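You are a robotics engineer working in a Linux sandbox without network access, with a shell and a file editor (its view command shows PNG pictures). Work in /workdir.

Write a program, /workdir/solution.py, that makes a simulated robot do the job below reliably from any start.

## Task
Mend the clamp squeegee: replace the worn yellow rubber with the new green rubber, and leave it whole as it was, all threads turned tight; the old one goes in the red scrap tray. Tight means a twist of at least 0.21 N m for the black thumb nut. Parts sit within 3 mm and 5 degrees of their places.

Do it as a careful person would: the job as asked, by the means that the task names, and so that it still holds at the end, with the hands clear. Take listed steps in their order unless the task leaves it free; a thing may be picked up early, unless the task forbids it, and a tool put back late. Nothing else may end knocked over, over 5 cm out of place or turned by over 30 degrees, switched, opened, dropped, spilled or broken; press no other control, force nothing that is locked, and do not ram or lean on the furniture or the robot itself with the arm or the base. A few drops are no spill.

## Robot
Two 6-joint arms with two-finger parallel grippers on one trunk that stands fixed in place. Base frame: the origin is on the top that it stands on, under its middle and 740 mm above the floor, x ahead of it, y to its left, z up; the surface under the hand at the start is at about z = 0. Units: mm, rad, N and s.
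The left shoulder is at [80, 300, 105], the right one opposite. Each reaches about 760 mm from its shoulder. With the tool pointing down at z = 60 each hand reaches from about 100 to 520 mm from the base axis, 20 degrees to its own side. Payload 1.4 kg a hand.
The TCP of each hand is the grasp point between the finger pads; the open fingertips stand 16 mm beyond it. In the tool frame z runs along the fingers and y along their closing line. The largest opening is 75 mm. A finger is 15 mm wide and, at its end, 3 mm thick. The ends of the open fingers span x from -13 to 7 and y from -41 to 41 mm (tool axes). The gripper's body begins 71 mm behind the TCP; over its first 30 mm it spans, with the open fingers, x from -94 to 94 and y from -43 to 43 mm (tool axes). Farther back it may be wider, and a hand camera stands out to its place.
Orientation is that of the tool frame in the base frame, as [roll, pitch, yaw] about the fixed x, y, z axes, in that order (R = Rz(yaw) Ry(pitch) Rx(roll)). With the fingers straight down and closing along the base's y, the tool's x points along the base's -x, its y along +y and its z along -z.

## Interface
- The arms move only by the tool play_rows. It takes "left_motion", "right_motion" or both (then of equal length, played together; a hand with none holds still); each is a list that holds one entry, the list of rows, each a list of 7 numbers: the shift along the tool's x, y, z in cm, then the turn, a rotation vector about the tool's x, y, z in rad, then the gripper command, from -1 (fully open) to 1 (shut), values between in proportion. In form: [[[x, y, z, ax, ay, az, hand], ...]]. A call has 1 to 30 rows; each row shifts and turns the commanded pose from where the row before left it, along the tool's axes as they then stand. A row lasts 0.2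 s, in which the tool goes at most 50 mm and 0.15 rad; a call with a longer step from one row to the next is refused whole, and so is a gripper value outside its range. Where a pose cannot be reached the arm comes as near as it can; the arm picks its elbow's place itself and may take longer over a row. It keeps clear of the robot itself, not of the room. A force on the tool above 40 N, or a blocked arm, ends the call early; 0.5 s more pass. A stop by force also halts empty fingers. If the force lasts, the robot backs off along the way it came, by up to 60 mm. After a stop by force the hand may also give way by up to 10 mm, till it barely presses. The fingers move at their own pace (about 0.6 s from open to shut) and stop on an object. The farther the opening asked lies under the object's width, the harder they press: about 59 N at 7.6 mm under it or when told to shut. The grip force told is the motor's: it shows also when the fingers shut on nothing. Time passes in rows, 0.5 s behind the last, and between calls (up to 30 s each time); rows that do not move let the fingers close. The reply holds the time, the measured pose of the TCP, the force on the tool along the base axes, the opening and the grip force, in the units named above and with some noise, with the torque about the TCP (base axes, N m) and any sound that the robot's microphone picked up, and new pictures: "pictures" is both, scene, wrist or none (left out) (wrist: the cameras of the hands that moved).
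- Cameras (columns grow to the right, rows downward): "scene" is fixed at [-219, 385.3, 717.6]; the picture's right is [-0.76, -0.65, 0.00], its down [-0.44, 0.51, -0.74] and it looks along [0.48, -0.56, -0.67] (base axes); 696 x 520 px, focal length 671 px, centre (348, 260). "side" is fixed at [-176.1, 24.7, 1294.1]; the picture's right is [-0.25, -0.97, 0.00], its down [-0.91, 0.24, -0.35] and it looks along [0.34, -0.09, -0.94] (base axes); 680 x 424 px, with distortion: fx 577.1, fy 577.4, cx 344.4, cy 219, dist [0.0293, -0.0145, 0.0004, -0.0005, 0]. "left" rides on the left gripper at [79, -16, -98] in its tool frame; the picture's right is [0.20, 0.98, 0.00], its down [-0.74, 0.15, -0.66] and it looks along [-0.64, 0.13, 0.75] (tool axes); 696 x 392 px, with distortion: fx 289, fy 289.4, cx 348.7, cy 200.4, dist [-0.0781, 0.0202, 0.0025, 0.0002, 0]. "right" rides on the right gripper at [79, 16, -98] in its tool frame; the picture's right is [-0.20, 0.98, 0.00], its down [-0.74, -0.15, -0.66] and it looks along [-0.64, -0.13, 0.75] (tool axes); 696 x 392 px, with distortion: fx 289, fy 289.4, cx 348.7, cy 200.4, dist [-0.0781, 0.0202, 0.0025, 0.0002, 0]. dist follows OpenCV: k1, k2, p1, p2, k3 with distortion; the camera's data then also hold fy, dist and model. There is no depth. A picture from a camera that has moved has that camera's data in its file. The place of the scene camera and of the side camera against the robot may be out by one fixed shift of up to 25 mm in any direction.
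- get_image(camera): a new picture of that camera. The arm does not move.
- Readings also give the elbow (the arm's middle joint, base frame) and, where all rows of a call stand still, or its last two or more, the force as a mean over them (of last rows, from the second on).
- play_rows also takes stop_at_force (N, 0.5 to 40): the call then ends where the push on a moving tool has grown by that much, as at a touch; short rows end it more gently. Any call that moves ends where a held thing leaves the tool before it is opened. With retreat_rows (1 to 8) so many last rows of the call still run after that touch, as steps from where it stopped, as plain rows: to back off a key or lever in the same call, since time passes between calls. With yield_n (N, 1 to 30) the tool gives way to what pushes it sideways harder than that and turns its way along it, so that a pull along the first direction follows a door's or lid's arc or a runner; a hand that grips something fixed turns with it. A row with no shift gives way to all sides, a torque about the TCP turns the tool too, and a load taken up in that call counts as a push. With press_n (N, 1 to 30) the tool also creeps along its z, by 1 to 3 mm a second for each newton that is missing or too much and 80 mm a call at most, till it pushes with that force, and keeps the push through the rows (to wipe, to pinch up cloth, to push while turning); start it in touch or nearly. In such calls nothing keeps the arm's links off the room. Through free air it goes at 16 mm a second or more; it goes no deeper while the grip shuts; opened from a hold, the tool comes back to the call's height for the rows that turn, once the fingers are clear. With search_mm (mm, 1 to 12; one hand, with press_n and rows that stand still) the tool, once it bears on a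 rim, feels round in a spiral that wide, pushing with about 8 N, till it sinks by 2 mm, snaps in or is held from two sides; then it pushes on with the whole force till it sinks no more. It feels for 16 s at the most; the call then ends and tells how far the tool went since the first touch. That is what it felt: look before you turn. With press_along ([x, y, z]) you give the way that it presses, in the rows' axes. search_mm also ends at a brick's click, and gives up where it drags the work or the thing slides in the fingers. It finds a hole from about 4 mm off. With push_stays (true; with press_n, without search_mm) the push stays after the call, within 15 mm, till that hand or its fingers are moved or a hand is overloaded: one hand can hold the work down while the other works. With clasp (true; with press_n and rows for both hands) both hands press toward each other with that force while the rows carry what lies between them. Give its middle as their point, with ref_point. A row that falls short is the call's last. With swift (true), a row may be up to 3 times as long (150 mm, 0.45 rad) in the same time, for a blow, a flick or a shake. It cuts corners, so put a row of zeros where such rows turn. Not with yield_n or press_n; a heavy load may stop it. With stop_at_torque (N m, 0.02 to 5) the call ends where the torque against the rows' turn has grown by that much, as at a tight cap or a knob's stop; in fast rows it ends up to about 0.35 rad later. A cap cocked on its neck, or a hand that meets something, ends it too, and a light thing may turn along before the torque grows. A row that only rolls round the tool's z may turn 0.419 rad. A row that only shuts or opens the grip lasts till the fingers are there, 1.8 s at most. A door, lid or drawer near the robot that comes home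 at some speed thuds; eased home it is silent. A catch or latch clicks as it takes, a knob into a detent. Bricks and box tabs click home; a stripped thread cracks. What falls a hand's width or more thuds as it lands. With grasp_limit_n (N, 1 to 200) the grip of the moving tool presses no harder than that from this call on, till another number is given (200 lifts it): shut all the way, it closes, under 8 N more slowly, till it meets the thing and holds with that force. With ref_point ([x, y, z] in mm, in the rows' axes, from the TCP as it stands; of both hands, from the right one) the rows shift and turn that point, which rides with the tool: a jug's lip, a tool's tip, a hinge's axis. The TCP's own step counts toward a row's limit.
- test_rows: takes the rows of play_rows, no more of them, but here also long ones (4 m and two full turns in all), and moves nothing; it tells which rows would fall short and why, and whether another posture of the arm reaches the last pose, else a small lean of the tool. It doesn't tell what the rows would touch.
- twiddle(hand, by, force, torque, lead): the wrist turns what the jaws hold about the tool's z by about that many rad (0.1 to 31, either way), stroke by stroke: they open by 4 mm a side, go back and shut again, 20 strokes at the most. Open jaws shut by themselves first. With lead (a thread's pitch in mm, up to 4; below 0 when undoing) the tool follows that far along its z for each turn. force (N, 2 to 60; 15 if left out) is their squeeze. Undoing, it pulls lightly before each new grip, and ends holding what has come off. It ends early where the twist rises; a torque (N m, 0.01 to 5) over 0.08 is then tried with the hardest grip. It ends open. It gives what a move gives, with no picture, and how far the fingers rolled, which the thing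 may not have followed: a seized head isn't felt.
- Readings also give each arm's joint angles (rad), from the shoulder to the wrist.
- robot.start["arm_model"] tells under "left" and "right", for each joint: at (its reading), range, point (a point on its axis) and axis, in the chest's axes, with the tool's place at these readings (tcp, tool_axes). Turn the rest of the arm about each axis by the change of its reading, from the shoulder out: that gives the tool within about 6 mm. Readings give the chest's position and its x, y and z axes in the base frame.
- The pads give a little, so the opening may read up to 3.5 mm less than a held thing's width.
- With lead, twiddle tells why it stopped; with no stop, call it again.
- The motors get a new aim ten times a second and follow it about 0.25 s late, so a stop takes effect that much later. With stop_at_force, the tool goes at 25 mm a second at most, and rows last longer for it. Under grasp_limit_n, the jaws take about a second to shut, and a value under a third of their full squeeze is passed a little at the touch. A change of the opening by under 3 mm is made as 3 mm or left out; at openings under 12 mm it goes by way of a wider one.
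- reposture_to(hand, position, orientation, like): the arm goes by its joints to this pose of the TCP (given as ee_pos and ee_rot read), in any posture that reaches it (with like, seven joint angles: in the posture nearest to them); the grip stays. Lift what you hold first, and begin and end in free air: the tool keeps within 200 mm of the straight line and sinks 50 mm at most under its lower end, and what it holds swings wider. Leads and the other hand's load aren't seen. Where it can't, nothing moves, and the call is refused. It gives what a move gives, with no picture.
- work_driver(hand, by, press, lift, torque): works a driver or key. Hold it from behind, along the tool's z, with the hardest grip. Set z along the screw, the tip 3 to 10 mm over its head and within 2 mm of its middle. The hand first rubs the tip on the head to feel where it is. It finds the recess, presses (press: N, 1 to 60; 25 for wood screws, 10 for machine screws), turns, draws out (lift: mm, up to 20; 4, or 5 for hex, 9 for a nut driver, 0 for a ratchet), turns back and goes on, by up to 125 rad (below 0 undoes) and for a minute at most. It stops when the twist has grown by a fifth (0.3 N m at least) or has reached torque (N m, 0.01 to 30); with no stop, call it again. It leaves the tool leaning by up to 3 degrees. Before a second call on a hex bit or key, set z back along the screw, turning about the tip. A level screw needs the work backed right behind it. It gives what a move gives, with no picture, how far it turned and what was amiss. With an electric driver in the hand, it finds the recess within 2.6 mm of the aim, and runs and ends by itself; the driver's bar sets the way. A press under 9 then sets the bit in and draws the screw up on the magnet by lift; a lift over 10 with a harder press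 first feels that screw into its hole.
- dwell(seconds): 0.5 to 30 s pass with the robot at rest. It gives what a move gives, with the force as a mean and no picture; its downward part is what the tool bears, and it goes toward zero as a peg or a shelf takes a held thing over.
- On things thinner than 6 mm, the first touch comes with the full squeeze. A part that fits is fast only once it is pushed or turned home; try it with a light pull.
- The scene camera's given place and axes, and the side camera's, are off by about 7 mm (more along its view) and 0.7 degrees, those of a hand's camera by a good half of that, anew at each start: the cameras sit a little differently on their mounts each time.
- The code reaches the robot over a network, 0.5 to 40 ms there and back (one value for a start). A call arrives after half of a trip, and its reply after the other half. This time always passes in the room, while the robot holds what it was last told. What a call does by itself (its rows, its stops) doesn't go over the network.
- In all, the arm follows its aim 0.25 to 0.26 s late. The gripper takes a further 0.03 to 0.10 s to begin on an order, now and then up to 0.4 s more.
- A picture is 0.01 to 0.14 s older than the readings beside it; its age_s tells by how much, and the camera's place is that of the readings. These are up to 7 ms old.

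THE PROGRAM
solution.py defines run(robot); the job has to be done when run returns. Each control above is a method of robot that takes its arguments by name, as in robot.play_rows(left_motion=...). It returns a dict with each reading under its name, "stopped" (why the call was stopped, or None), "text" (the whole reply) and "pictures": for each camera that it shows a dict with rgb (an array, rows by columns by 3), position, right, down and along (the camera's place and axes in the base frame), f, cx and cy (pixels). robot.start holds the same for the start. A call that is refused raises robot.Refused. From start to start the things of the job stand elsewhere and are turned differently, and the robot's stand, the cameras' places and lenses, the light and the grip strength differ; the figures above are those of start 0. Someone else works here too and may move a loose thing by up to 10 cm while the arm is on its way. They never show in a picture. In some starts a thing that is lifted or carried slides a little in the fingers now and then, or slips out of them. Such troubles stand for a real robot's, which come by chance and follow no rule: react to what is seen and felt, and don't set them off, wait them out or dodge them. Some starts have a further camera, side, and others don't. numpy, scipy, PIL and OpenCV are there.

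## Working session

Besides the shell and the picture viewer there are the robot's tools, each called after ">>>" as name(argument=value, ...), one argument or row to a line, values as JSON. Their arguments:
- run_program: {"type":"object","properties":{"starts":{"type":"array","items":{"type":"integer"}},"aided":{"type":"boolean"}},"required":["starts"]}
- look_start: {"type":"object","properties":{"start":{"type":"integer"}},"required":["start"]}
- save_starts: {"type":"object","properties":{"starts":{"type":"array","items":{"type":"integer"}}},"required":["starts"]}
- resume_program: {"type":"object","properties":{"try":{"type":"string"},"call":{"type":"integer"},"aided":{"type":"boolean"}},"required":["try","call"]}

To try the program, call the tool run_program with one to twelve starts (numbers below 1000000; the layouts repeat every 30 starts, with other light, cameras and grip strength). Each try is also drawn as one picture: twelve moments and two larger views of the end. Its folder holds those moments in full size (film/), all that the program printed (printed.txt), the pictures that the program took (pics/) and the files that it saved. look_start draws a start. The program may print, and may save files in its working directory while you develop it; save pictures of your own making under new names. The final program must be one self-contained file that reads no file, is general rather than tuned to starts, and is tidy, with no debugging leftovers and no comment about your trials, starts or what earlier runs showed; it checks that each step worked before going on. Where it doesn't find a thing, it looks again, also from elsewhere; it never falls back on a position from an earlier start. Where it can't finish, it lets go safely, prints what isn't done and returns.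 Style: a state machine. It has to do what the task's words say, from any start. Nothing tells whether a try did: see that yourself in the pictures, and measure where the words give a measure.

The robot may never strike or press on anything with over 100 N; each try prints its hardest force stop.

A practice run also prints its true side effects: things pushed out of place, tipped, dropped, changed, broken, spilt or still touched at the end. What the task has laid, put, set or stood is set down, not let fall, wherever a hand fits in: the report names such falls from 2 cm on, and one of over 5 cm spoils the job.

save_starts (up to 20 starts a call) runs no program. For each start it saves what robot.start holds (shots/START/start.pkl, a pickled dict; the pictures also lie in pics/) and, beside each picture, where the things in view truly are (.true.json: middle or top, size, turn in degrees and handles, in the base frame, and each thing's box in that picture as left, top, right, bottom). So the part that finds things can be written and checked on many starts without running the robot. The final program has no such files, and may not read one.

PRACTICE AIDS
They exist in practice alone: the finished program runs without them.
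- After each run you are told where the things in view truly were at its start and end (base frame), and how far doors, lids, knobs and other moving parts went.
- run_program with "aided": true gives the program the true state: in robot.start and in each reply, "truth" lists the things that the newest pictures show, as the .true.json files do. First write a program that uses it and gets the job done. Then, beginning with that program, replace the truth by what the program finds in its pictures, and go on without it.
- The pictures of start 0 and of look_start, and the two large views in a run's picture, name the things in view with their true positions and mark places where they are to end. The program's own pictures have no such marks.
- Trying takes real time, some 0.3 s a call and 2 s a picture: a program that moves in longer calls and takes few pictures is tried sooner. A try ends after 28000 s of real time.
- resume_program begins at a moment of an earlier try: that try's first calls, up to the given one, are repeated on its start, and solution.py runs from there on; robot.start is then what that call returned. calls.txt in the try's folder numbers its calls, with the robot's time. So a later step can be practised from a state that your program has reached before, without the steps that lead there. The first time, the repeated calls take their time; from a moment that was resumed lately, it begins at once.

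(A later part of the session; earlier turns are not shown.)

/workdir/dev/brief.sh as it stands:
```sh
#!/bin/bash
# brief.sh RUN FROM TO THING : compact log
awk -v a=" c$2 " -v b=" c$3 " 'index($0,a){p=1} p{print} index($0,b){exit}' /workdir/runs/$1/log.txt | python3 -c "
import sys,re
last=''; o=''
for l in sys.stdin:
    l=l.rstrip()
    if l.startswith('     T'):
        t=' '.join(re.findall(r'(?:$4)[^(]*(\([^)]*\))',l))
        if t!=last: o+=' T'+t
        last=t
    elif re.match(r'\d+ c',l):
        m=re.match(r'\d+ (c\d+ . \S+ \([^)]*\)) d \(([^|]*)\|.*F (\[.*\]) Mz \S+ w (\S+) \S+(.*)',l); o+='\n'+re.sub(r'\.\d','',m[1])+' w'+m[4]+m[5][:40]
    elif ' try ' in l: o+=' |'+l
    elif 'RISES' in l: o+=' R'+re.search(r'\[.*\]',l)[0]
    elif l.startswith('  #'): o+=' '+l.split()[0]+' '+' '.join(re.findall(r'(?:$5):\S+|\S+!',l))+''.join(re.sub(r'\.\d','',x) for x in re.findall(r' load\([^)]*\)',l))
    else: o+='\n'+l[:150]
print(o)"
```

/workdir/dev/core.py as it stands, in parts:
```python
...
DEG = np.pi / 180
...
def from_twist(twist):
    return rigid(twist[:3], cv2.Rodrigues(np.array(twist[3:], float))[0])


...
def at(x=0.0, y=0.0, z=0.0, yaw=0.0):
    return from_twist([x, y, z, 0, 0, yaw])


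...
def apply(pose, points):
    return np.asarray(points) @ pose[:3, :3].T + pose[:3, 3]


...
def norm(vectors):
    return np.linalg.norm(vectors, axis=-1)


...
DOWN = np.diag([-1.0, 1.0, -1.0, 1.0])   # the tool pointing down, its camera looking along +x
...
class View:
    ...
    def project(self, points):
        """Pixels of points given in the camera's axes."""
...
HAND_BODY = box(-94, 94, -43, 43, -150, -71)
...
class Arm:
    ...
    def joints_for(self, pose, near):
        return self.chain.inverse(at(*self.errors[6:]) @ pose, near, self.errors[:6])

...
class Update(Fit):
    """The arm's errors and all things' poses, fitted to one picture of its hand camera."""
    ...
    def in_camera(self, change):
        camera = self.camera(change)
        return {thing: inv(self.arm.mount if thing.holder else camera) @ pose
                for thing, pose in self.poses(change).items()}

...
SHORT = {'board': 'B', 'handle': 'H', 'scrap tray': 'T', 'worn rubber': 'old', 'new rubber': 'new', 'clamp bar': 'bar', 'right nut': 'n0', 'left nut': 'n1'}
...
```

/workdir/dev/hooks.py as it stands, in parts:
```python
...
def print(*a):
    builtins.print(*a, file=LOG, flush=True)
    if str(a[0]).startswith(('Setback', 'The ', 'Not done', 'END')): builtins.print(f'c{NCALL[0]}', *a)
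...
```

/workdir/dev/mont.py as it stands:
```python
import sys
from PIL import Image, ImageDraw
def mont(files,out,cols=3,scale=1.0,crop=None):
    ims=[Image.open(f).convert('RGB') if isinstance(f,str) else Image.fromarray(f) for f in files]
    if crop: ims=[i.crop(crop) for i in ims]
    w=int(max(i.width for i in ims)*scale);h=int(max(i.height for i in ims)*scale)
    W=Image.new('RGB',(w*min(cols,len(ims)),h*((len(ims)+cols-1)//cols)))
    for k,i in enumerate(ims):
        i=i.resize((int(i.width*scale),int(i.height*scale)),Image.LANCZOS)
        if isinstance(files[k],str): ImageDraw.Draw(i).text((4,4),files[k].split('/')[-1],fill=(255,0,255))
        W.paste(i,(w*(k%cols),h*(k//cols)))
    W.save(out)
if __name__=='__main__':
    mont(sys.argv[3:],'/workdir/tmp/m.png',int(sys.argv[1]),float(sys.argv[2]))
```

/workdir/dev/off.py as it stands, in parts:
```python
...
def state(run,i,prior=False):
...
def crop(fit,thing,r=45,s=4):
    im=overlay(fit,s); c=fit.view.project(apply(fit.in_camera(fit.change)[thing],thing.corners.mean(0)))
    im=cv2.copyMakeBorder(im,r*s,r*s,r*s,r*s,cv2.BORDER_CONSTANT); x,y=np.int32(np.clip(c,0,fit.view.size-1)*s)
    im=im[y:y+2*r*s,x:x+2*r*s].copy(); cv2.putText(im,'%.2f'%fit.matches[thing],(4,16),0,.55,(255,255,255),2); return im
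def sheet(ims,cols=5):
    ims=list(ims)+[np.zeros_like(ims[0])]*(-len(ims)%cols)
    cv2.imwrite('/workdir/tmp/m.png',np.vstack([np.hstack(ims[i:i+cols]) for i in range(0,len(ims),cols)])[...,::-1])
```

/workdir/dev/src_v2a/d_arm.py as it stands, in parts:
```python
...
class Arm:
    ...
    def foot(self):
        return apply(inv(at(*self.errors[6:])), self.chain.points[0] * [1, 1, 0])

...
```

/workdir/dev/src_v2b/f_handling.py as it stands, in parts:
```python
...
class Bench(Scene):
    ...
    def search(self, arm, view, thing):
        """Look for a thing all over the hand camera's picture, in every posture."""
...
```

```bash
cd /workdir/dev && ./brief.sh 028_start99 67 86 blac n0 | cut -c1-230; echo ...;  ./brief.sh 028_start99 271 368 blac n0 | cut -c1-230
```

```text
c67 r park/carry (-17 -59 75 | -0 -0 92) w3.5
The DROP n0 5 20 (-17.1 -59.2 75.9 | -0.4 -0.7 92.4) ['blac(-1 59 46 y0 t0)', 'blac(-55 -61 17 y262 t180)']
Setback (take off the right nut): the right arm the held thing left the tool
===== RECOVER call 67
c68 r empty_hand/open_and_rise (-17 -59 75 | -0 -0 92) w40.3
c69 r empty_hand/open_and_rise (-15 -59 79 | -0 -0 92) w40.3
===== UNDO_RIGHT_NUT call 69
c70 r find/travel (-20 -54 125 | 0 0 22) w75.1 #10 n0:0.21! T(-1 59 46 y0 t0) (-55 -61 17 y262 t180) |  try lead n0:0.83 [0.83] m1.99 (-56.3 -60.3 33.3 | upside 162)
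c71 r find/travel (-56 -59 125 | 0 -0 65) w75.1 #11 n0:0.00! |  try lead n0:0.85 [0.71 1.  ] m2.67 (-55.0 -61.2 25.7 | upside 176) |  #12 try n0:0.85 [0.71 1.  ] m2.67 (-55.0 -61.2 25.7 | upside 176)
c72 r pick/travel (-68 -57 80 | -0 32 158) w42.9 #13 n0:0.58
c73 r pick/align (-66 -57 47 | -0 31 158) w42.9 #14 n0:0.42
c74 r pick/align (-57 -61 28 | -1 32 159) w42.9 #15 n0:0.33
Setback (take off the right nut): the right nut is not where it was
===== RECOVER call 74
c75 r empty_hand/open_and_rise (-56 -61 79 | -1 32 159) w42.9
===== UNDO_RIGHT_NUT call 75
c76 r find/travel (-54 -60 125 | 0 -0 24) w75.1 #16 n0:0.96
c77 r pick/travel (-57 -62 80 | -0 -0 -7) w42.9 #17 n0:1.00
c78 r pick/align (-58 -60 50 | 0 0 -6) w42.9 #18 n0:0.93
c79 r pick/align (-59 -60 28 | 0 0 -5) w42.9 #19 n0:0.90
c80 r fetch/pick (-58 -61 28 | 0 0 -6) w26.7 #20 n0:0.84 load(-54 -62 26 | upside 178) T(-1 59 46 y0 t0) (-55 -62 17 y262 t180)
c81 r carry/lift (-57 -62 53 | 0 0 -6) w26.7 #21 n0:0.74 load(-54 -62 50 | upside 178) T(-1 59 46 y0 t0) (-54 -62 41 y262 t180)
c82 r park/carry (-70 -57 73 | 0 -47 83) w26.7 #22 n0:0.58 load(-71 -52 75 | -26 127 71) T(-1 59 46 y0 t0) (-71 -46 69 y-10 t132)
c83 r park/set_down (-72 -58 34 | 0 -48 83) w26.7
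c84 r park/set_down (-72 -58 28 | 0 -48 83) w26.7 #23 n0:0.62 load(-71 -53 30 | -27 127 70) T(-1 59 46 y0 t0) (-72 -48 24 y-10 t131) |  #24 try n0:0.78 [0.78] m2.05 (-71.4 -52.2 30.1 | -23.6 129.9 73.9)
c85 r set_down/release (-71 -57 27 | -0 -48 84) w42.9
c86 r release/travel (-71 -56 81 | -0 0 83) w42.9
...

c271 r fit_strip/release (0 -5 42 | -0 -0 90) w43.5
c272 r release/travel (2 -5 83 | -0 0 90) w43.5 #133 n0:0.83 T(-83 95 17 y64 t0) (-71 -35 17 y-7 t180)
===== START_RIGHT_NUT call 272
c273 r pick/travel (-68 -22 80 | -1 30 84) w43.5 #134 n0:0.48
c274 r pick/align (-68 -22 51 | -0 32 83) w43.5 #135 n0:0.54
c275 r pick/align (-68 -28 38 | -0 30 84) w43.5
Setback (start the right nut): the right nut is hemmed in
===== RECOVER call 275
c276 r empty_hand/open_and_rise (-69 -31 75 | -0 31 84) w43.5
===== START_RIGHT_NUT call 276
c277 r find/travel (-69 -36 125 | 0 -0 30) w74.5 #136 n0:0.79
c278 r pick/travel (-72 -22 78 | 0 32 99) w42.6 #137 n0:0.67
c279 r pick/align (-71 -22 47 | -0 31 99) w42.6 #138 n0:0.35
Setback (start the right nut): the right nut is not where it was
===== RECOVER call 279
c280 r empty_hand/open_and_rise (-71 -22 79 | 0 32 99) w42.6
===== START_RIGHT_NUT call 280
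c281 r find/travel (-69 -35 126 | 0 -0 31) w74.5 #139 n0:0.88
c282 r pick/travel (-76 -22 79 | -0 31 113) w42.6 #140 n0:0.61
c283 r pick/align (-76 -24 48 | -0 32 113) w42.6 #141 n0:0.54
c284 r pick/align (-70 -33 29 | 0 32 113) w42.6 #142 n0:0.42
c285 r fetch/pick (-70 -33 29 | -0 32 114) w26.7 #143 n0:0.38 load(-70 -35 25 | upside 180) T(-83 95 17 y64 t0) (-70 -35 17 y-7 t180)
c286 r carry/lift (-69 -33 36 | -0 31 113) w26.7 #144 n0:0.35 load(-69 -35 33 | upside 179) T(-83 95 17 y64 t0) (-70 -35 24 y-7 t180) |  #145 try n0:0.61 [0.61] m1.08 (-68.5 -36.3 34.5 | upside 163)
c287 r park/carry (-68 -33 77 | -0 28 111) w26.7
c288 r park/carry (-68 -35 79 | -0 24 109) w40.9
c289 r park/carry (-68 -35 79 | -0 23 110) w3.5
The DROP n0 3 18 (-68.8 -35.3 79.1 | -0.4 23.9 110.0) ['blac(-83 95 17 y64 t0)', 'blac(-69 -33 17 y-8 t180)']
Setback (start the right nut): the right arm the held thing left the tool
===== RECOVER call 289
c290 r empty_hand/open_and_rise (-68 -35 79 | -0 23 110) w39.7
c291 r empty_hand/open_and_rise (-68 -34 80 | -0 23 110) w39.7
===== START_RIGHT_NUT call 291
c292 r find/travel (-68 -39 125 | 0 -0 30) w74.5 #146 n0:0.32! T(-83 95 17 y64 t0) (-69 -33 17 y-8 t180) |  try lead n0:1.00 [1.] m4.62 (-69.2 -33.6 25.3 | upside 180)
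c293 r find/travel (-70 -32 124 | 0 -0 71) w74.5 #147 n0:0.00! |  try lead n0:0.90 [1.   0.79] m3.81 (-69.4 -33.7 25.7 | upside 180) |  #148 try n0:0.90 [1.   0.79] m3.81 (-69.4 -33.7 25.7 | upside 180)
c294 r pick/travel (-76 -22 78 | 0 32 117) w42.6 #149 n0:0.54
c295 r pick/align (-75 -22 50 | -0 32 118) w42.6 #150 n0:0.58
c296 r pick/align (-70 -31 30 | -0 32 116) w42.6 #151 n0:0.29
c297 r fetch/pick (-70 -31 30 | -0 31 116) w26.7 #152 n0:0.46 load(-69 -33 25 | upside 179)
c298 r carry/lift (-69 -30 38 | -0 31 116) w26.7 #153 n0:0.46 load(-69 -32 33 | upside 179) T(-83 95 17 y64 t0) (-69 -32 25 y-8 t180)
c299 r park/carry (-70 -61 74 | -0 -47 84) w26.7 #154 n0:0.00 load(-72 -54 72 | 86 -51 -155) T(-83 95 17 y64 t0) (-71 -46 71 y-80 t101)
c300 r park/set_down (-71 -59 33 | 0 -47 83) w26.7
c301 r park/set_down (-72 -58 28 | 1 -48 83) w26.7 #155 n0:0.00 load(-72 -54 25 | 84 -53 -155) T(-83 95 17 y64 t0) (-70 -47 24 y-83 t100)
c302 r set_down/release (-70 -58 27 | 0 -48 83) w42.6
c303 r release/travel (-70 -58 79 | 0 -0 84) w42.6 #156 n0:0.38 T(-83 95 17 y64 t0) (-62 -50 23 y263 t90)
c304 r find/travel (-71 -53 124 | 0 0 27) w74.8 #157 n0:0.44 |  try lead n0:0.81 [0.81] m1.99 (-58.1 -39.9 22.7 | 0.0 90.0 -101.2)
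c305 r find/travel (-58 -41 124 | -0 0 69) w74.8 #158 n0:0.37 |  try lead n0:0.85 [0.9 0.8] m2.36 (-58.6 -39.4 22.7 | 0.0 90.0 -100.8) |  #159 try n0:0.85 [0.9 0.8] m2.36 (-58.6 -39.4 22.7 | 0.0 90.0 -100.8)
c306 r pick/travel (-63 -63 80 | 0 32 -100) w42.6 #160 n0:0.20
Setback (start the right nut): the right nut is not where it was
===== RECOVER call 306
c307 r empty_hand/open_and_rise (-63 -60 81 | 0 32 -100) w42.6
===== START_RIGHT_NUT call 307
c308 r find/travel (-58 -39 124 | -0 -0 29) w74.8 #161 n0:0.20 |  try lead n0:0.91 [0.91] m2.72 (-61.5 -58.3 23.0 | -0.0 90.0 82.6)
c309 r find/travel (-61 -57 125 | -0 -0 65) w74.8 #162 n0:0.86
c310 r pick/travel (-63 -64 80 | 0 31 -100) w42.6 #163 n0:0.07 |  #164 try n0:0.63 [0.63] m0.98 (-59.3 -42.2 22.8 | 0.0 89.9 -100.6)
c311 r pick/align (-64 -65 56 | -0 32 -100) w42.6 #165 n0:0.75
c312 r pick/align (-61 -53 38 | -0 32 -100) w42.6 #166 n0:0.57
c313 r fetch/pick (-61 -53 37 | -0 32 -100) w26.1 #167 n0:0.57 load(-59 -41 22 | -0 89 -100) T(-83 95 17 y64 t0) (-62 -50 23 y262 t90)
c314 r carry/lift (-61 -54 47 | 0 32 -100) w26.1 #168 n0:0.57 load(-59 -41 31 | 0 89 -99) T(-83 95 17 y64 t0) (-62 -50 32 y262 t90)
c316 r park/carry (-70 -59 69 | 0 -47 83) w26.1 #169 n0:0.49 load(-70 -47 53 | 0 10 83) T(-83 95 17 y64 t0) (-70 -46 61 y98 t169)
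c317 r park/set_down (-72 -58 31 | 0 -47 83) w26.1
c318 r park/set_down (-72 -58 25 | 0 -47 83) w26.1 #170 n0:0.35 load(-70 -45 10 | -0 10 84) T(-83 95 17 y64 t0) (-70 -45 19 y98 t170) |  #171 try n0:0.71 [0.71] m1.15 (-71.5 -48.8 7.3 | -0.0 9.9 84.0)
c319 r set_down/release (-69 -57 24 | -0 -47 83) w42.0
c320 r release/travel (-70 -58 80 | -0 -0 84) w42.0 #172 n0:0.74 T(-83 95 17 y64 t0) (-70 -47 17 y98 t180)
c321 r pick/travel (-73 -50 80 | -0 0 23) w42.0 #173 n0:0.77
c322 r pick/align (-74 -48 49 | 0 0 23) w42.0 #174 n0:0.64 |  #175 try n0:0.75 [0.75] m1.81 (-71.0 -47.5 9.0 | -0.0 -0.0 83.9)
c323 r pick/align (-74 -48 29 | 0 0 23) w42.0 #176 n0:0.59
c324 r pick_to_fit/pick (-74 -48 29 | -0 -0 23) w26.1 #177 n0:0.51 load(-70 -46 9 | -0 0 83)
c325 r carry/lift (-74 -48 37 | 0 -0 23) w26.1 #178 n0:0.55 load(-70 -46 17 | -0 -0 83) T(-83 95 17 y64 t0) (-70 -46 26 y98 t180)
c326 r start_nut/carry (-3 -62 74 | 0 0 20) w26.1 #179 n0:0.57 load(0 -59 54 | -0 -0 81) T(-83 95 17 y64 t0) (-0 -59 63 y95 t180) |  #180 try n0:0.71 [0.71] m1.09 (-1.1 -59.7 57.1 | -2.1 -0.7 81.2)
c327 r start_nut (1 -60 69 | 0 2 115) w26.1
c328 r start_nut/align (0 -61 67 | 0 2 115) w26.1 #181 n0:0.52 load(-1 -61 50 | 0 0 175) T(-83 95 17 y64 t0) (-2 -59 55 y190 t177)
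c329 r start_nut/align (1 -61 66 | 1 1 114) w26.1 #182 n0:0.52 load(0 -60 49 | 0 0 175) T(-83 95 17 y64 t0) (-1 -58 54 y190 t178) |  #183 try n0:0.67 [0.67] m1.73 (3.0 -66.6 51.8 | 16.7 10.0 175.8)
c330 r start_nut/align (1 -60 66 | 1 -17 115) w26.1 #184 n0:0.67 load(1 -61 51 | -0 -0 175) T(-83 95 17 y64 t0) (-2 -54 57 y189 t163)
c331 r start_nut/align (1 -60 67 | 0 -16 115) w26.1 #185 n0:0.58 load(1 -61 51 | -0 -0 176)
c332 r start_nut/align (1 -60 67 | 0 -16 115) w26.1 #186 n0:0.65 load(0 -60 51 | -0 0 175) T(-83 95 17 y64 t0) (-2 -54 57 y189 t164)
c333 r start_nut (2 -60 66 | -0 -16 114) w26.1
c334 r start_nut/turn_nut (-7 -61 66 | -0 -16 -73) w26.1 #187 n0:0.71 load(-7 -60 51 | -0 0 -12) T(-83 95 17 y64 t0) (-7 -68 56 y1 t165)
c335 r start_nut/comes_off (-2 -59 77 | 0 -15 -74) w26.1
c336 r start_nut/comes_off (-2 -58 80 | 0 -15 -74) w26.1
Setback (start the right nut): the right nut is askew in the fingers
===== RECOVER call 336
c338 r park/carry (-70 -45 68 | 0 -15 84) w26.1 #188 n0:0.61 load(-71 -46 51 | -0 0 144) T(-83 95 17 y64 t0) (-70 -39 57 y158 t165)
c339 r park/set_down (-70 -45 30 | 0 -14 83) w26.1
c340 r park/set_down (-70 -44 30 | 0 -14 83) w26.1 #189 n0:0.67 load(-71 -44 14 | -0 0 144) T(-83 95 17 y64 t0) (-70 -38 20 y158 t165)
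c341 r park/set_down (-70 -44 29 | 0 -15 83) w26.1 #190 n0:0.58 load(-70 -43 14 | -0 0 144) T(-83 95 17 y64 t0) (-70 -37 20 y158 t167)
c342 r empty_hand/open_and_rise (-70 -43 30 | 0 -15 82) w26.1
c343 r empty_hand/open_and_rise (-68 -42 30 | 0 -15 82) w42.0
c344 r empty_hand/open_and_rise (-68 -41 78 | 0 -15 82) w42.0
===== START_RIGHT_NUT call 344
c345 r find/travel (-71 -43 124 | -0 -0 29) w75.1 #191 n0:0.86 T(-83 95 17 y64 t0) (-69 -35 17 y158 t180)
c346 r pick/travel (-74 -39 80 | -0 -0 29) w42.9 #192 n0:0.75
c347 r pick/align (-75 -38 56 | -0 -0 30) w42.9 #193 n0:0.71
c348 r pick/align (-74 -37 34 | 0 0 29) w42.9 #194 n0:0.69
c349 r pick/align (-77 -39 34 | -0 -0 30) w42.9 #195 n0:0.67
c350 r pick_to_fit/pick (-76 -39 34 | 0 0 29) w25.5 #196 n0:0.67 load(-73 -36 14 | -0 0 143) T(-83 95 17 y64 t0) (-70 -35 17 y157 t180)
c351 r start_nut/carry (-3 -62 73 | 0 0 20) w25.5 #197 n0:0.72 load(0 -58 55 | -0 -0 134) T(-83 95 17 y64 t0) (5 -57 57 y148 t179)
c352 r start_nut (3 -63 71 | 0 0 114) w25.5
c353 r start_nut/align (3 -64 71 | 0 0 115) w25.8 #198 n0:0.53 load(0 -62 52 | 0 -0 -131) T(-83 95 17 y64 t0) (-1 -57 54 y242 t179) |  #199 try n0:0.75 [0.75] m2.10 (0.4 -61.6 45.7 | 11.0 -6.8 -131.2)
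c354 r start_nut/align (2 -70 71 | -0 -12 115) w25.8 #200 n0:0.52 load(-1 -61 48 | -0 -0 -131) T(-83 95 17 y64 t0) (-3 -59 57 y243 t168)
c355 r start_nut/align (3 -70 72 | -0 -11 114) w25.8 #201 n0:0.58 load(-0 -61 49 | -0 -0 -131) T(-83 95 17 y64 t0) (-2 -58 58 y243 t169)
c356 r start_nut (4 -69 69 | -1 -11 115) w25.8
c357 r start_nut/turn_nut (-7 -53 69 | -2 -11 -73) w25.8 #202 n0:0.75 load(-5 -61 46 | 1 0 40) T(-83 95 17 y64 t0) (-6 -63 55 y54 t169)
c358 r start_nut/comes_off (-2 -49 79 | -0 -11 -74) w25.8
c359 r start_nut/comes_off (-2 -49 82 | -0 -11 -74) w25.8
c361 r start_nut (5 -72 75 | -1 -12 114) w25.8
c362 r start_nut/align (4 -71 73 | -1 -11 114) w25.8 #203 n0:0.70 load(0 -64 49 | 0 -0 -131) T(-83 95 17 y64 t0) (-0 -61 58 y242 t169)
c363 r start_nut/align (3 -72 73 | -1 -11 115) w25.8 #204 n0:0.70 load(-0 -62 50 | 0 -0 -131) T(-83 95 17 y64 t0) (-2 -60 59 y243 t169)
c364 r start_nut (3 -72 68 | -1 -12 114) w25.8
c365 r start_nut/turn_nut (-7 -52 69 | -1 -11 -74) w25.8 #205 n0:0.75 load(-5 -60 46 | 1 0 39) T(-83 95 17 y64 t0) (-6 -62 55 y54 t169)
c366 r start_nut/comes_off (-3 -49 79 | -1 -11 -74) w25.8
c367 r start_nut/comes_off (-3 -49 82 | -1 -11 -74) w25.8
Setback (start the right nut): the right nut is askew in the fingers
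===== RECOVER call 367
c369 r park/carry (-99 -85 54 | -0 -12 91) w25.8 #206 n0:0.62 load(-100 -78 30 | -0 -0 -155) T(-83 95 17 y64 t0) (-100 -75 39 y219 t169)
c370 r park/set_down (-100 -84 37 | 0 -11 92) w25.8
c371 r park/set_down (-100 -84 33 | 0 -11 92) w25.8 #207 n0:0.54 load(-100 -74 10 | 0 -1 -154) T(-83 95 17 y64 t0) (-100 -72 19 y220 t171)
c372 r set_down/release (-100 -84 29 | 0 -12 92) w41.8
c373 r release/travel (-99 -84 80 | 0 0 91) w41.8 #208 n0:0.33 T(-83 95 17 y64 t0) (-100 -71 17 y219 t180)
c374 r find/travel (-99 -76 125 | -0 0 26) w74.8 #209 n0:0.83
===== START_RIGHT_NUT call 374
c375 r pick/travel (-103 -73 80 | -0 -0 23) w42.6 #210 n0:0.82
c376 r pick/align (-103 -71 50 | 0 -0 23) w42.6 #211 n0:0.60 |  #212 try n0:0.71 [0.71] m1.54 (-100.9 -71.0 9.0 | 0.0 0.0 -154.1)
c377 r pick/align (-104 -72 28 | 0 0 23) w42.6 #213 n0:0.52
c378 r pick/align (-103 -72 28 | 0 0 23) w42.6 #214 n0:0.49
c379 r pick_to_fit/pick (-102 -73 28 | -0 0 23) w26.1 #215 n0:0.43 load(-99 -71 9 | -0 0 -153) |  #216 try n0:0.70 [0.7] m1.33 (-103.1 -73.4 9.6 | 1.2 -12.0 -153.9)
c380 r carry/lift (-102 -72 38 | -0 -0 23) w26.1 #217 n0:0.65 load(-102 -73 19 | 1 -11 -153) T(-83 95 17 y64 t0) (-99 -71 26 y219 t180)
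c381 r start_nut/carry (-2 -62 73 | 2 -11 20) w26.1 #218 n0:0.61 load(-0 -59 54 | 0 -0 -156) T(-83 95 17 y64 t0) (1 -58 63 y216 t168)
Setback (start the right nut): the right nut is askew in the fingers
===== RECOVER call 381
c382 r park/carry (-70 -48 50 | 0 -12 83) w26.1 #219 n0:0.62 load(-70 -47 31 | 2 -0 -93) T(-83 95 17 y64 t0) (-70 -44 39 y-82 t168)
c383 r park/set_down (-71 -47 33 | 0 -11 84) w26.1
c384 r park/set_down (-70 -47 29 | 0 -11 84) w26.1 #220 n0:0.58 load(-70 -44 11 | 2 -0 -93) T(-83 95 17 y64 t0) (-70 -41 19 y-81 t168)
c385 r set_down/release (-70 -47 26 | 0 -11 84) w42.0
c386 r release/travel (-69 -48 79 | -0 0 84) w42.0 #221 n0:0.57 T(-83 95 17 y64 t0) (-70 -40 17 y-81 t180)
c387 r find/travel (-69 -42 124 | -0 0 30) w75.1 #222 n0:0.79
===== START_RIGHT_NUT call 387
c388 r pick/travel (-72 -42 79 | 0 -0 36) w42.9 #223 n0:0.77
c389 r pick/align (-72 -42 50 | 0 -0 36) w42.9 #224 n0:0.63
c390 r pick/align (-72 -42 29 | -0 -0 36) w42.9 #225 n0:0.53
c391 r pick_to_fit/pick (-72 -42 29 | -0 -0 36) w26.7 #226 n0:0.42 load(-69 -40 9 | -0 0 -93)
c392 r carry/lift (-71 -42 37 | -0 -0 36) w26.7 #227 n0:0.25 load(-69 -40 16 | -0 0 -92) T(-83 95 17 y64 t0) (-70 -40 25 y-81 t180) |  #228 try n0:0.67 [0.67] m1.10 (-75.0 -44.1 20.1 | -14.7 -14.3 -93.2)
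c393 r start_nut/carry (-3 -63 71 | 1 -20 20) w26.7 #229 n0:0.65 load(-1 -61 54 | 0 0 -108) T(-83 95 17 y64 t0) (2 -59 62 y262 t160)
Setback (start the right nut): the right nut is askew in the fingers
===== RECOVER call 393
c394 r park/carry (-69 -48 72 | -0 -20 84) w26.7 #230 n0:0.33 load(-68 -47 55 | 1 -1 -46) T(-83 95 17 y64 t0) (-68 -42 62 y-35 t160)
c395 r park/set_down (-70 -47 32 | 0 -20 84) w26.7
c396 r park/set_down (-69 -47 30 | 0 -20 84) w26.7 #231 n0:0.62 load(-70 -46 13 | 1 -0 -45) T(-83 95 17 y64 t0) (-70 -40 21 y-35 t160)
c397 r park/set_down (-69 -46 29 | 0 -20 84) w26.7 #232 n0:0.62 load(-69 -45 13 | 1 -0 -45) T(-83 95 17 y64 t0) (-69 -39 20 y-34 t165)
c398 r empty_hand/open_and_rise (-69 -46 30 | 0 -20 83) w26.7
c399 r empty_hand/open_and_rise (-68 -46 30 | -0 -20 83) w42.9
c400 r empty_hand/open_and_rise (-67 -45 80 | -0 -20 84) w42.9
===== START_RIGHT_NUT call 400
c401 r find/travel (-70 -45 125 | 0 0 29) w74.8 #233 n0:0.74 T(-83 95 17 y64 t0) (-68 -36 17 y-35 t180)
c402 r pick/travel (-72 -40 79 | 0 -0 24) w42.9 #234 n0:0.83
c403 r pick/align (-74 -38 54 | 0 0 23) w42.9 #235 n0:0.77
c404 r pick/align (-72 -38 33 | -0 -0 23) w42.9 #236 n0:0.65
c405 r pick/align (-73 -39 33 | -0 -0 24) w42.9 #237 n0:0.69
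c406 r pick_to_fit/pick (-74 -38 33 | 0 -0 24) w26.7 #238 n0:0.71 load(-71 -36 13 | 1 -0 -46) T(-83 95 17 y64 t0) (-69 -35 17 y-34 t180)
c407 r start_nut/carry (-1 -63 74 | 0 1 20) w26.7 #239 n0:0.73 load(0 -59 55 | 0 0 -50) T(-83 95 17 y64 t0) (4 -58 59 y-38 t178)
c408 r start_nut (2 -63 71 | 0 1 115) w26.7
c409 r start_nut/align (2 -63 70 | 0 1 114) w26.7 #240 n0:0.61 load(-0 -64 50 | -0 0 44) T(-83 95 17 y64 t0) (-1 -59 54 y56 t176)
c410 r start_nut/align (3 -62 69 | 0 1 115) w26.4 #241 n0:0.50 load(2 -61 50 | 0 0 44) T(-83 95 17 y64 t0) (1 -57 54 y63 t173) |  #242 try n0:0.67 [0.67] m1.97 (4.1 -65.8 49.0 | -17.5 7.7 44.9)
c411 r start_nut/align (2 -64 69 | -1 -17 115) w26.4 #243 n0:0.67 load(1 -61 49 | -0 -0 44) T(-83 95 17 y64 t0) (-1 -55 56 y63 t168)
c412 r start_nut/align (1 -64 69 | -1 -17 115) w26.4 #244 n0:0.62 load(-1 -60 49 | 0 0 45) T(-83 95 17 y64 t0) (-4 -54 56 y64 t167)
c413 r start_nut/align (2 -64 70 | -1 -17 115) w26.4 #245 n0:0.57 load(0 -61 50 | -0 0 45) T(-83 95 17 y64 t0) (-2 -55 57 y64 t168)
c414 r start_nut (2 -65 68 | -1 -17 115) w26.4
c415 r start_nut/turn_nut (-4 -60 68 | -1 -17 -73) w26.4 #246 n0:0.69 load(-3 -62 49 | -0 -0 -143) T(-83 95 17 y64 t0) (-5 -66 55 y235 t170)
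c416 r start_nut/comes_off (-2 -57 77 | -1 -17 -73) w26.4
c417 r start_nut/comes_off (-1 -57 81 | -1 -17 -73) w26.4
Setback (start the right nut): the right nut is askew in the fingers
===== GIVE_UP call 417
c419 r park/carry (-100 -80 74 | 0 -17 92) w26.4 #247 n0:0.58 load(-102 -77 54 | 0 1 22) T(-83 95 17 y64 t0) (-102 -71 60 y42 t167)
c420 r park/set_down (-99 -77 34 | 0 -17 91) w26.4
c421 r park/set_down (-100 -76 31 | 0 -18 91) w26.1 #248 n0:0.09 load(-101 -72 11 | 1 1 21) T(-83 95 17 y64 t0) (-101 -67 18 y42 t176)
c422 r park/set_down (-100 -76 31 | 0 -18 91) w26.1 #249 n0:0.00 load(-101 -72 11 | 1 1 21) T(-82 95 17 y64 t0) (-101 -66 17 y42 t178) |  #250 try n0:0.64 [0.64] m0.88 (-101.3 -80.8 12.7 | -26.9 11.1 20.8)
c423 r empty_hand/open_and_rise (-100 -75 32 | 0 -18 91) w26.1
c424 r empty_hand/open_and_rise (-100 -75 32 | 0 -18 91) w42.0
c425 r empty_hand/open_and_rise (-98 -74 79 | 0 -17 91) w42.0
c426 r give_up/open_and_rise (-98 -73 80 | 0 -18 91) w42.0
c427 r withdraw/travel (48 -190 119 | 0 1 -7) w42.0
c428 l give_up/open_and_rise (91 408 110 | 2 3 -7) w64.4
Not done: start the right nut; start the left nut; tighten the left nut; tighten the right nut; check the mended squeegee
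END FAILED {'UNDO_RIGHT_NUT': 2, 'UNDO_LEFT_NUT': 1, 'REMOVE_BAR': 1, 'SCRAP_OLD': 1, 'FIT_NEW': 1, 'START_RIGHT_NUT': 9}
```

```bash
cd /workdir/dev && export OMP_NUM_THREADS=1 OPENBLAS_NUM_THREADS=1 && cat > t_v.py <<'EOF'
from off import *
import sys
run=sys.argv[1]; which=sys.argv[2]; ims=[]; raw=[]
for i in map(int,sys.argv[3:]):
    J,A,v=state(run,i); t=[t for t in J.things if SHORT[t.name]==which][0]
    f=Update(J,A,v,(2.5,)); ims.append(crop(f,t,42,4))
    c=v.project(apply(f.in_camera(f.change)[t],t.corners.mean(0))); r=42
    im=cv2.copyMakeBorder(np.uint8(np.clip(255*(v.rgb/255)**0.6,0,255)),r,r,r,r,0); x,y=np.int32(c); im=cv2.resize(im[y:y+2*r,x:x+2*r],None,fx=4,fy=4,interpolation=cv2.INTER_CUBIC); cv2.putText(im,str(i),(4,16),0,.55,(255,0,255),2); raw.append(im)
n=5; out=[]
for k in range(0,len(ims),n): out+=raw[k:k+n]+[raw[0]*0]*(n-len(raw[k:k+n]))+ims[k:k+n]+[raw[0]*0]*(n-len(raw[k:k+n]))
sheet(out,n)
EOF
python3 t_v.py 028_start99 n0 142 151 153 159 162 172 176 191 209 226
```

```text
(no output)
```

View /workdir/tmp/m.png

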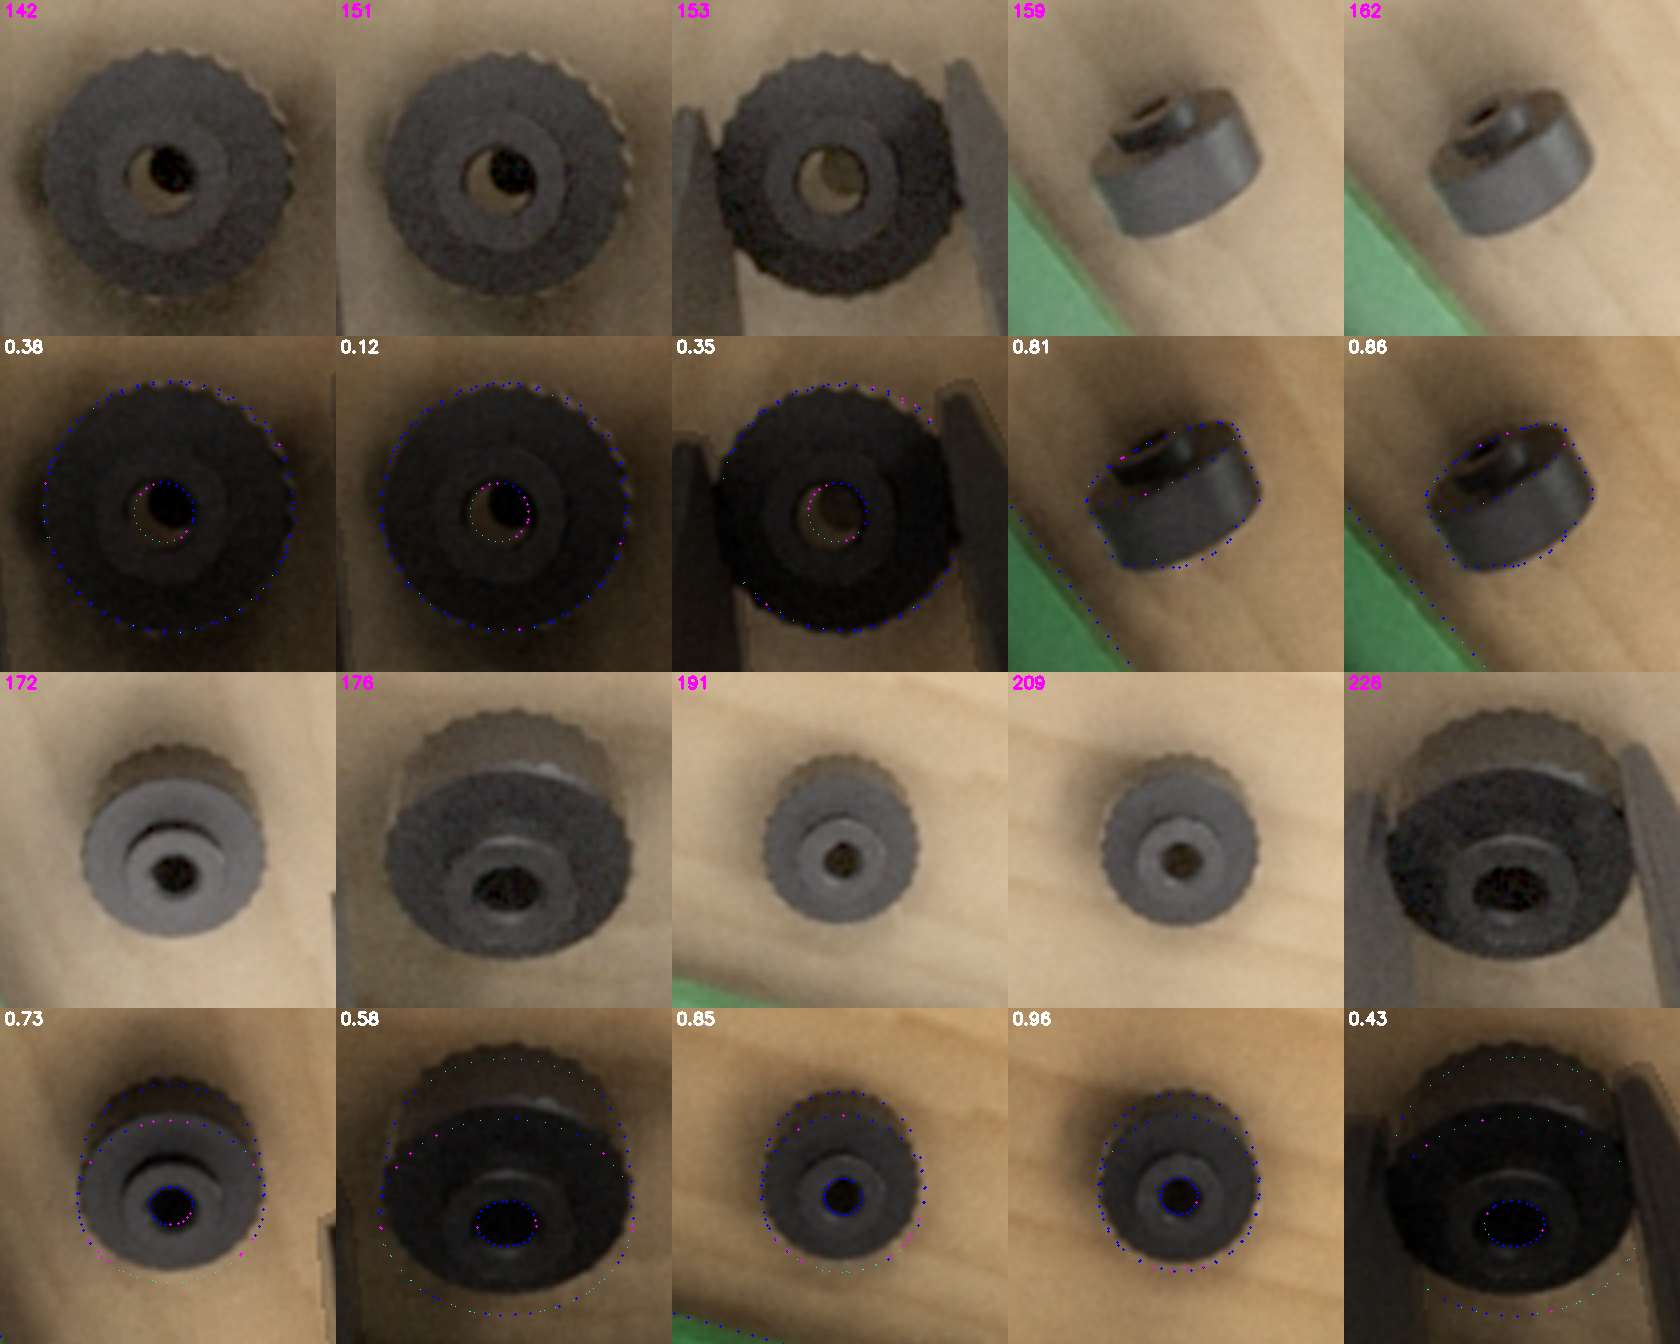

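```bash
cd /workdir/dev && export OMP_NUM_THREADS=1 OPENBLAS_NUM_THREADS=1 && cat > t_lim.py <<'EOF'
from off import *
import glob,re
np.set_printoptions(precision=2)
def feats(A,T,q):
    B=at(*A.errors[6:]); foot=A.chain.points[0]
    H=apply(B@T,HAND_BODY); W=apply(B@T,[(0,0,-186),(0,0,-250)])
    return 'q',q,'body r %.0f'%norm(H[:,:2]-foot[:2]).min(),'wrist',W[0].round(),'r %.0f'%norm(W[0,:2]-foot[:2])
for f in sorted(glob.glob('/workdir/runs/02[0-8]_*/log.txt')):
    L=open(f).read().split('\n'); run=f.split('/')[3]; last=0
    for i,l in enumerate(L):
        m=re.match(r'  #(\d+) \(',l)
        if m: last=int(m[1])
        if 'TEXT' in l and 'reach' in l and 'joint 4' not in l:
            m=re.search(r'(c\d+) (.) (\S+) \((\S+) (\S+) (\S+) \| (\S+) (\S+) (\S+)\)',L[i+1]); x=list(map(float,m.groups()[3:]))
            J,A,v=state(run,last)
            if A.side[0]!=m[2]: continue
            T=at(*x[:3],x[5]*DEG)@from_twist([0,0,0,x[3]*DEG,x[4]*DEG,0])@DOWN
            print(run,m[1],m[2],m[3],np.round(x),*feats(A,T,A.joints_for(T,A.joints)),re.search(r'row \d+: (.{14})',l)[1])
out=[]
for d in sorted(glob.glob('/workdir/runs/02[478]_*')):
    J,A,v=state(d.split('/')[-1],8)
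    for f in sorted(glob.glob(d+'/fit/*.pkl')):
        p=pickle.load(open(f,'rb'))
        if p['side']!='right': continue
        A.errors=p['errors']; W=apply(at(*A.errors[6:])@p['tool'],(0,0,-186)); out.append((norm(W[:2]-A.chain.points[0,:2]),W[0],p['joints'][2],f[14:],feats(A,p['tool'],p['joints'])))
print(A.chain.points)
for k,s in ((0,1),(1,1),(2,-1)):
    print('--')
    for o in sorted(out,key=lambda o:s*o[k])[:8]: print(o[3],*o[4])
EOF
python3 t_lim.py; python3 mont.py 2 1 ../start0/pics/000_scene.png ../start0/pics/000_side.png
```

```text
023_start44 c355 r travel/play2 [-183. -197.   82.   -0.   21.    4.] q [ 0.03 -0.14  2.25  1.38  1.6  -0.06] body r 43 wrist [ 223. -299.  255.] r 163 the arm would 
023_start44 c356 r open_and_rise/play2 [-185. -199.   83.   -0.   21.    4.] q [ 0.02 -0.14  2.25  1.38  1.61 -0.07] body r 41 wrist [ 223. -301.  256.] r 163 the arm would 
023_start44 c358 r travel/play2 [-186. -203.   84.   -1.   22.    2.] q [ 0.   -0.14  2.24  1.39  1.62 -0.06] body r 42 wrist [ 223. -303.  256.] r 164 the arm would 
023_start44 c359 r open_and_rise/play2 [-187. -204.   84.   -1.   22.    2.] q [-0.   -0.13  2.24  1.39  1.63 -0.05] body r 41 wrist [ 224. -303.  256.] r 164 the arm would 
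023_start44 c361 r travel/play2 [-189. -209.   85.   -2.   23.    0.] q [-0.05 -0.13  2.24  1.4   1.64 -0.06] body r 40 wrist [ 224. -310.  256.] r 164 the arm would 
023_start44 c362 r open_and_rise/play2 [-190. -210.   86.   -2.   23.    0.] q [-0.04 -0.12  2.24  1.41  1.64 -0.05] body r 41 wrist [ 226. -309.  256.] r 166 the arm would 
023_start44 c363 r open_and_rise/play2 [-190. -210.   86.   -2.   23.   -0.] q [-0.04 -0.13  2.24  1.41  1.64 -0.05] body r 41 wrist [ 225. -309.  256.] r 165 the arm would 
023_start44 c364 r open_and_rise/play2 [-190. -209.   88.   -2.   23.   -0.] q [-0.04 -0.13  2.24  1.42  1.64 -0.04] body r 41 wrist [ 225. -308.  258.] r 165 the arm would 
023_start44 c365 r open_and_rise/play2 [-190. -210.   87.   -3.   23.   -0.] q [-0.04 -0.13  2.24  1.41  1.65 -0.04] body r 41 wrist [ 224. -308.  257.] r 165 the arm would 
023_start44 c366 r open_and_rise/play2 [-190. -209.   88.   -3.   23.   -0.] q [-0.04 -0.13  2.24  1.42  1.65 -0.04] body r 41 wrist [ 225. -308.  257.] r 165 the arm would 
023_start44 c367 r open_and_rise/play2 [-190. -210.   88.   -3.   24.   -0.] q [-0.04 -0.12  2.24  1.42  1.65 -0.04] body r 41 wrist [ 225. -308.  257.] r 165 the arm would 
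027_start92 c198 r pick/align [ -74. -155.   42.   -1.    1.   -0.] q [-0.15 -0.2   2.34  1.03  1.58 -0.  ] body r 71 wrist [ 218. -326.  227.] r 160 the arm would 
028_start101 c172 r pick/align [-59.  52.  42.  -1.  32. 176.] q [ 1.21  0.1   2.25  0.45  2.09 -1.99] body r 229 wrist [185. -36. 202.] r 292 joint 6 at its
028_start101 c175 r pick/align [-66.  55.  82.  -0.  32. 178.] q [ 1.24  0.02  2.16  0.63  2.1  -1.99] body r 227 wrist [178. -35. 241.] r 290 joint 6 at its
028_start101 c177 r pick/travel [-66.  55.  82.  -1.  33. 178.] q [ 1.24  0.02  2.17  0.62  2.1  -1.99] body r 226 wrist [176. -36. 241.] r 288 joint 6 at its
028_start101 c179 r pick/travel [-66.  55.  80.   0.  32. 178.] q [ 1.24  0.03  2.16  0.63  2.1  -1.99] body r 227 wrist [177. -34. 239.] r 290 joint 6 at its
028_start101 c182 r pick/align [-68.  54.  73.  -0.  32. 178.] q [ 1.24  0.03  2.19  0.59  2.1  -1.99] body r 225 wrist [175. -36. 232.] r 288 joint 6 at its
028_start96 c290 r pick/align [-97. -48.  65.   1.  32. 170.] q [ 1.35 -0.48  2.63  1.07  2.14 -1.47] body r 85 wrist [ 117. -181.  222.] r 132 the arm would 
[[  60.  -300.2   64.1]
 [  80.  -300.   105. ]
 [ 197.1 -299.   341.7]
 [ 448.7 -296.7  359.1]
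 [ 485.8 -296.4  283.8]
 [ 445.2 -296.5  249.8]]
--
028_start96/fit/140.pkl q [ 1.34 -0.5   2.57  1.13  2.13 -1.47] body r 88 wrist [ 118. -180.  238.] r 133
028_start96/fit/110.pkl q [ 0.47 -0.4   2.43  0.94  1.7  -0.64] body r 68 wrist [ 194. -261.  235.] r 139
028_start96/fit/109.pkl q [ 0.47 -0.42  2.33  1.05  1.7  -0.65] body r 70 wrist [ 194. -261.  264.] r 140
028_start96/fit/113.pkl q [ 0.47 -0.39  2.41  0.95  1.71 -0.65] body r 71 wrist [ 197. -260.  240.] r 142
028_start96/fit/111.pkl q [ 0.47 -0.36  2.49  0.83  1.71 -0.65] body r 72 wrist [ 198. -260.  216.] r 143
028_start95/fit/147.pkl q [ 0.4  -0.41  2.32  0.89  1.65  0.37] body r 57 wrist [ 186. -232.  254.] r 143
028_start96/fit/112.pkl q [ 0.47 -0.36  2.49  0.83  1.71 -0.65] body r 72 wrist [ 198. -259.  216.] r 143
028_start96/fit/141.pkl q [ 1.03 -0.59  2.49  1.16  1.87 -1.83] body r 83 wrist [ 163. -200.  259.] r 144
--
028_start96/fit/140.pkl q [ 1.34 -0.5   2.57  1.13  2.13 -1.47] body r 88 wrist [ 118. -180.  238.] r 133
024_start70/fit/141.pkl q [ 1.22 -0.26  2.51  0.54  2.14 -0.5 ] body r 77 wrist [ 124. -156.  196.] r 158
024_start70/fit/140.pkl q [ 1.22 -0.31  2.42  0.68  2.13 -0.49] body r 76 wrist [ 124. -156.  226.] r 158
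024_start70/fit/145.pkl q [ 1.18 -0.26  2.49  0.53  2.14 -0.54] body r 84 wrist [ 133. -156.  200.] r 161
024_start70/fit/144.pkl q [ 1.18 -0.2   2.55  0.4   2.14 -0.54] body r 86 wrist [ 134. -154.  178.] r 163
024_start70/fit/143.pkl q [ 1.17 -0.2   2.55  0.4   2.14 -0.55] body r 87 wrist [ 134. -154.  178.] r 163
024_start70/fit/142.pkl q [ 1.18 -0.19  2.54  0.4   2.14 -0.54] body r 88 wrist [ 134. -152.  178.] r 166
028_start95/fit/177.pkl q [ 1.31 -0.09  2.42  0.81  2.1  -1.51] body r 170 wrist [ 144. -102.  208.] r 215
--
024_start65/fit/025.pkl q [ 0.89 -0.41  2.75  0.66  2.1  -1.73] body r 96 wrist [ 171. -204.  185.] r 147
024_start65/fit/026.pkl q [ 0.89 -0.41  2.75  0.66  2.1  -1.73] body r 96 wrist [ 171. -204.  185.] r 147
024_start65/fit/023.pkl q [ 0.9  -0.42  2.75  0.69  2.09 -1.73] body r 93 wrist [ 170. -205.  186.] r 145
024_start65/fit/022.pkl q [ 0.91 -0.41  2.75  0.69  2.09 -1.72] body r 93 wrist [ 169. -204.  186.] r 145
024_start65/fit/024.pkl q [ 0.9  -0.42  2.75  0.68  2.08 -1.74] body r 93 wrist [ 171. -205.  186.] r 146
024_start65/fit/021.pkl q [ 0.91 -0.41  2.75  0.7   2.09 -1.73] body r 93 wrist [ 170. -203.  187.] r 146
024_start65/fit/020.pkl q [ 0.91 -0.41  2.75  0.7   2.09 -1.73] body r 93 wrist [ 169. -203.  187.] r 146
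024_start65/fit/019.pkl q [ 0.99 -0.44  2.69  0.82  2.1  -1.63] body r 98 wrist [ 161. -197.  203.] r 144
```

View /workdir/tmp/m.png

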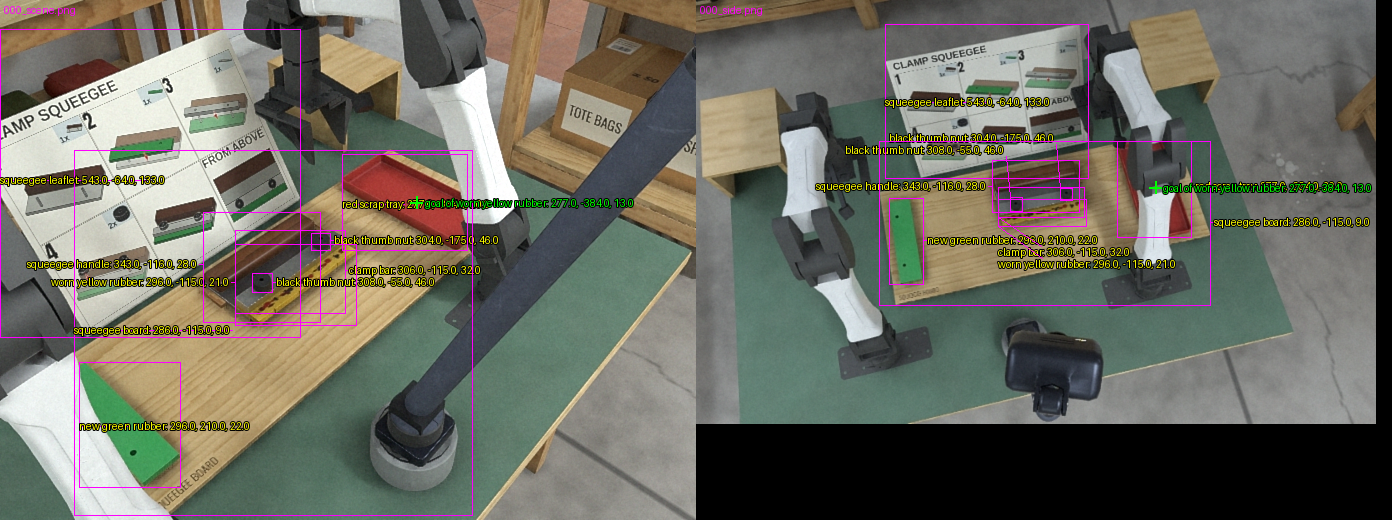

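>>> save_starts(
  starts=[101,94],
)

```text
shots/101: start.pkl, pics/000_scene.true.json, pics/000_right.true.json, pics/000_left.true.json, pics/000_side.true.json
shots/94: start.pkl, pics/000_scene.true.json, pics/000_right.true.json, pics/000_left.true.json, pics/000_side.true.json
```

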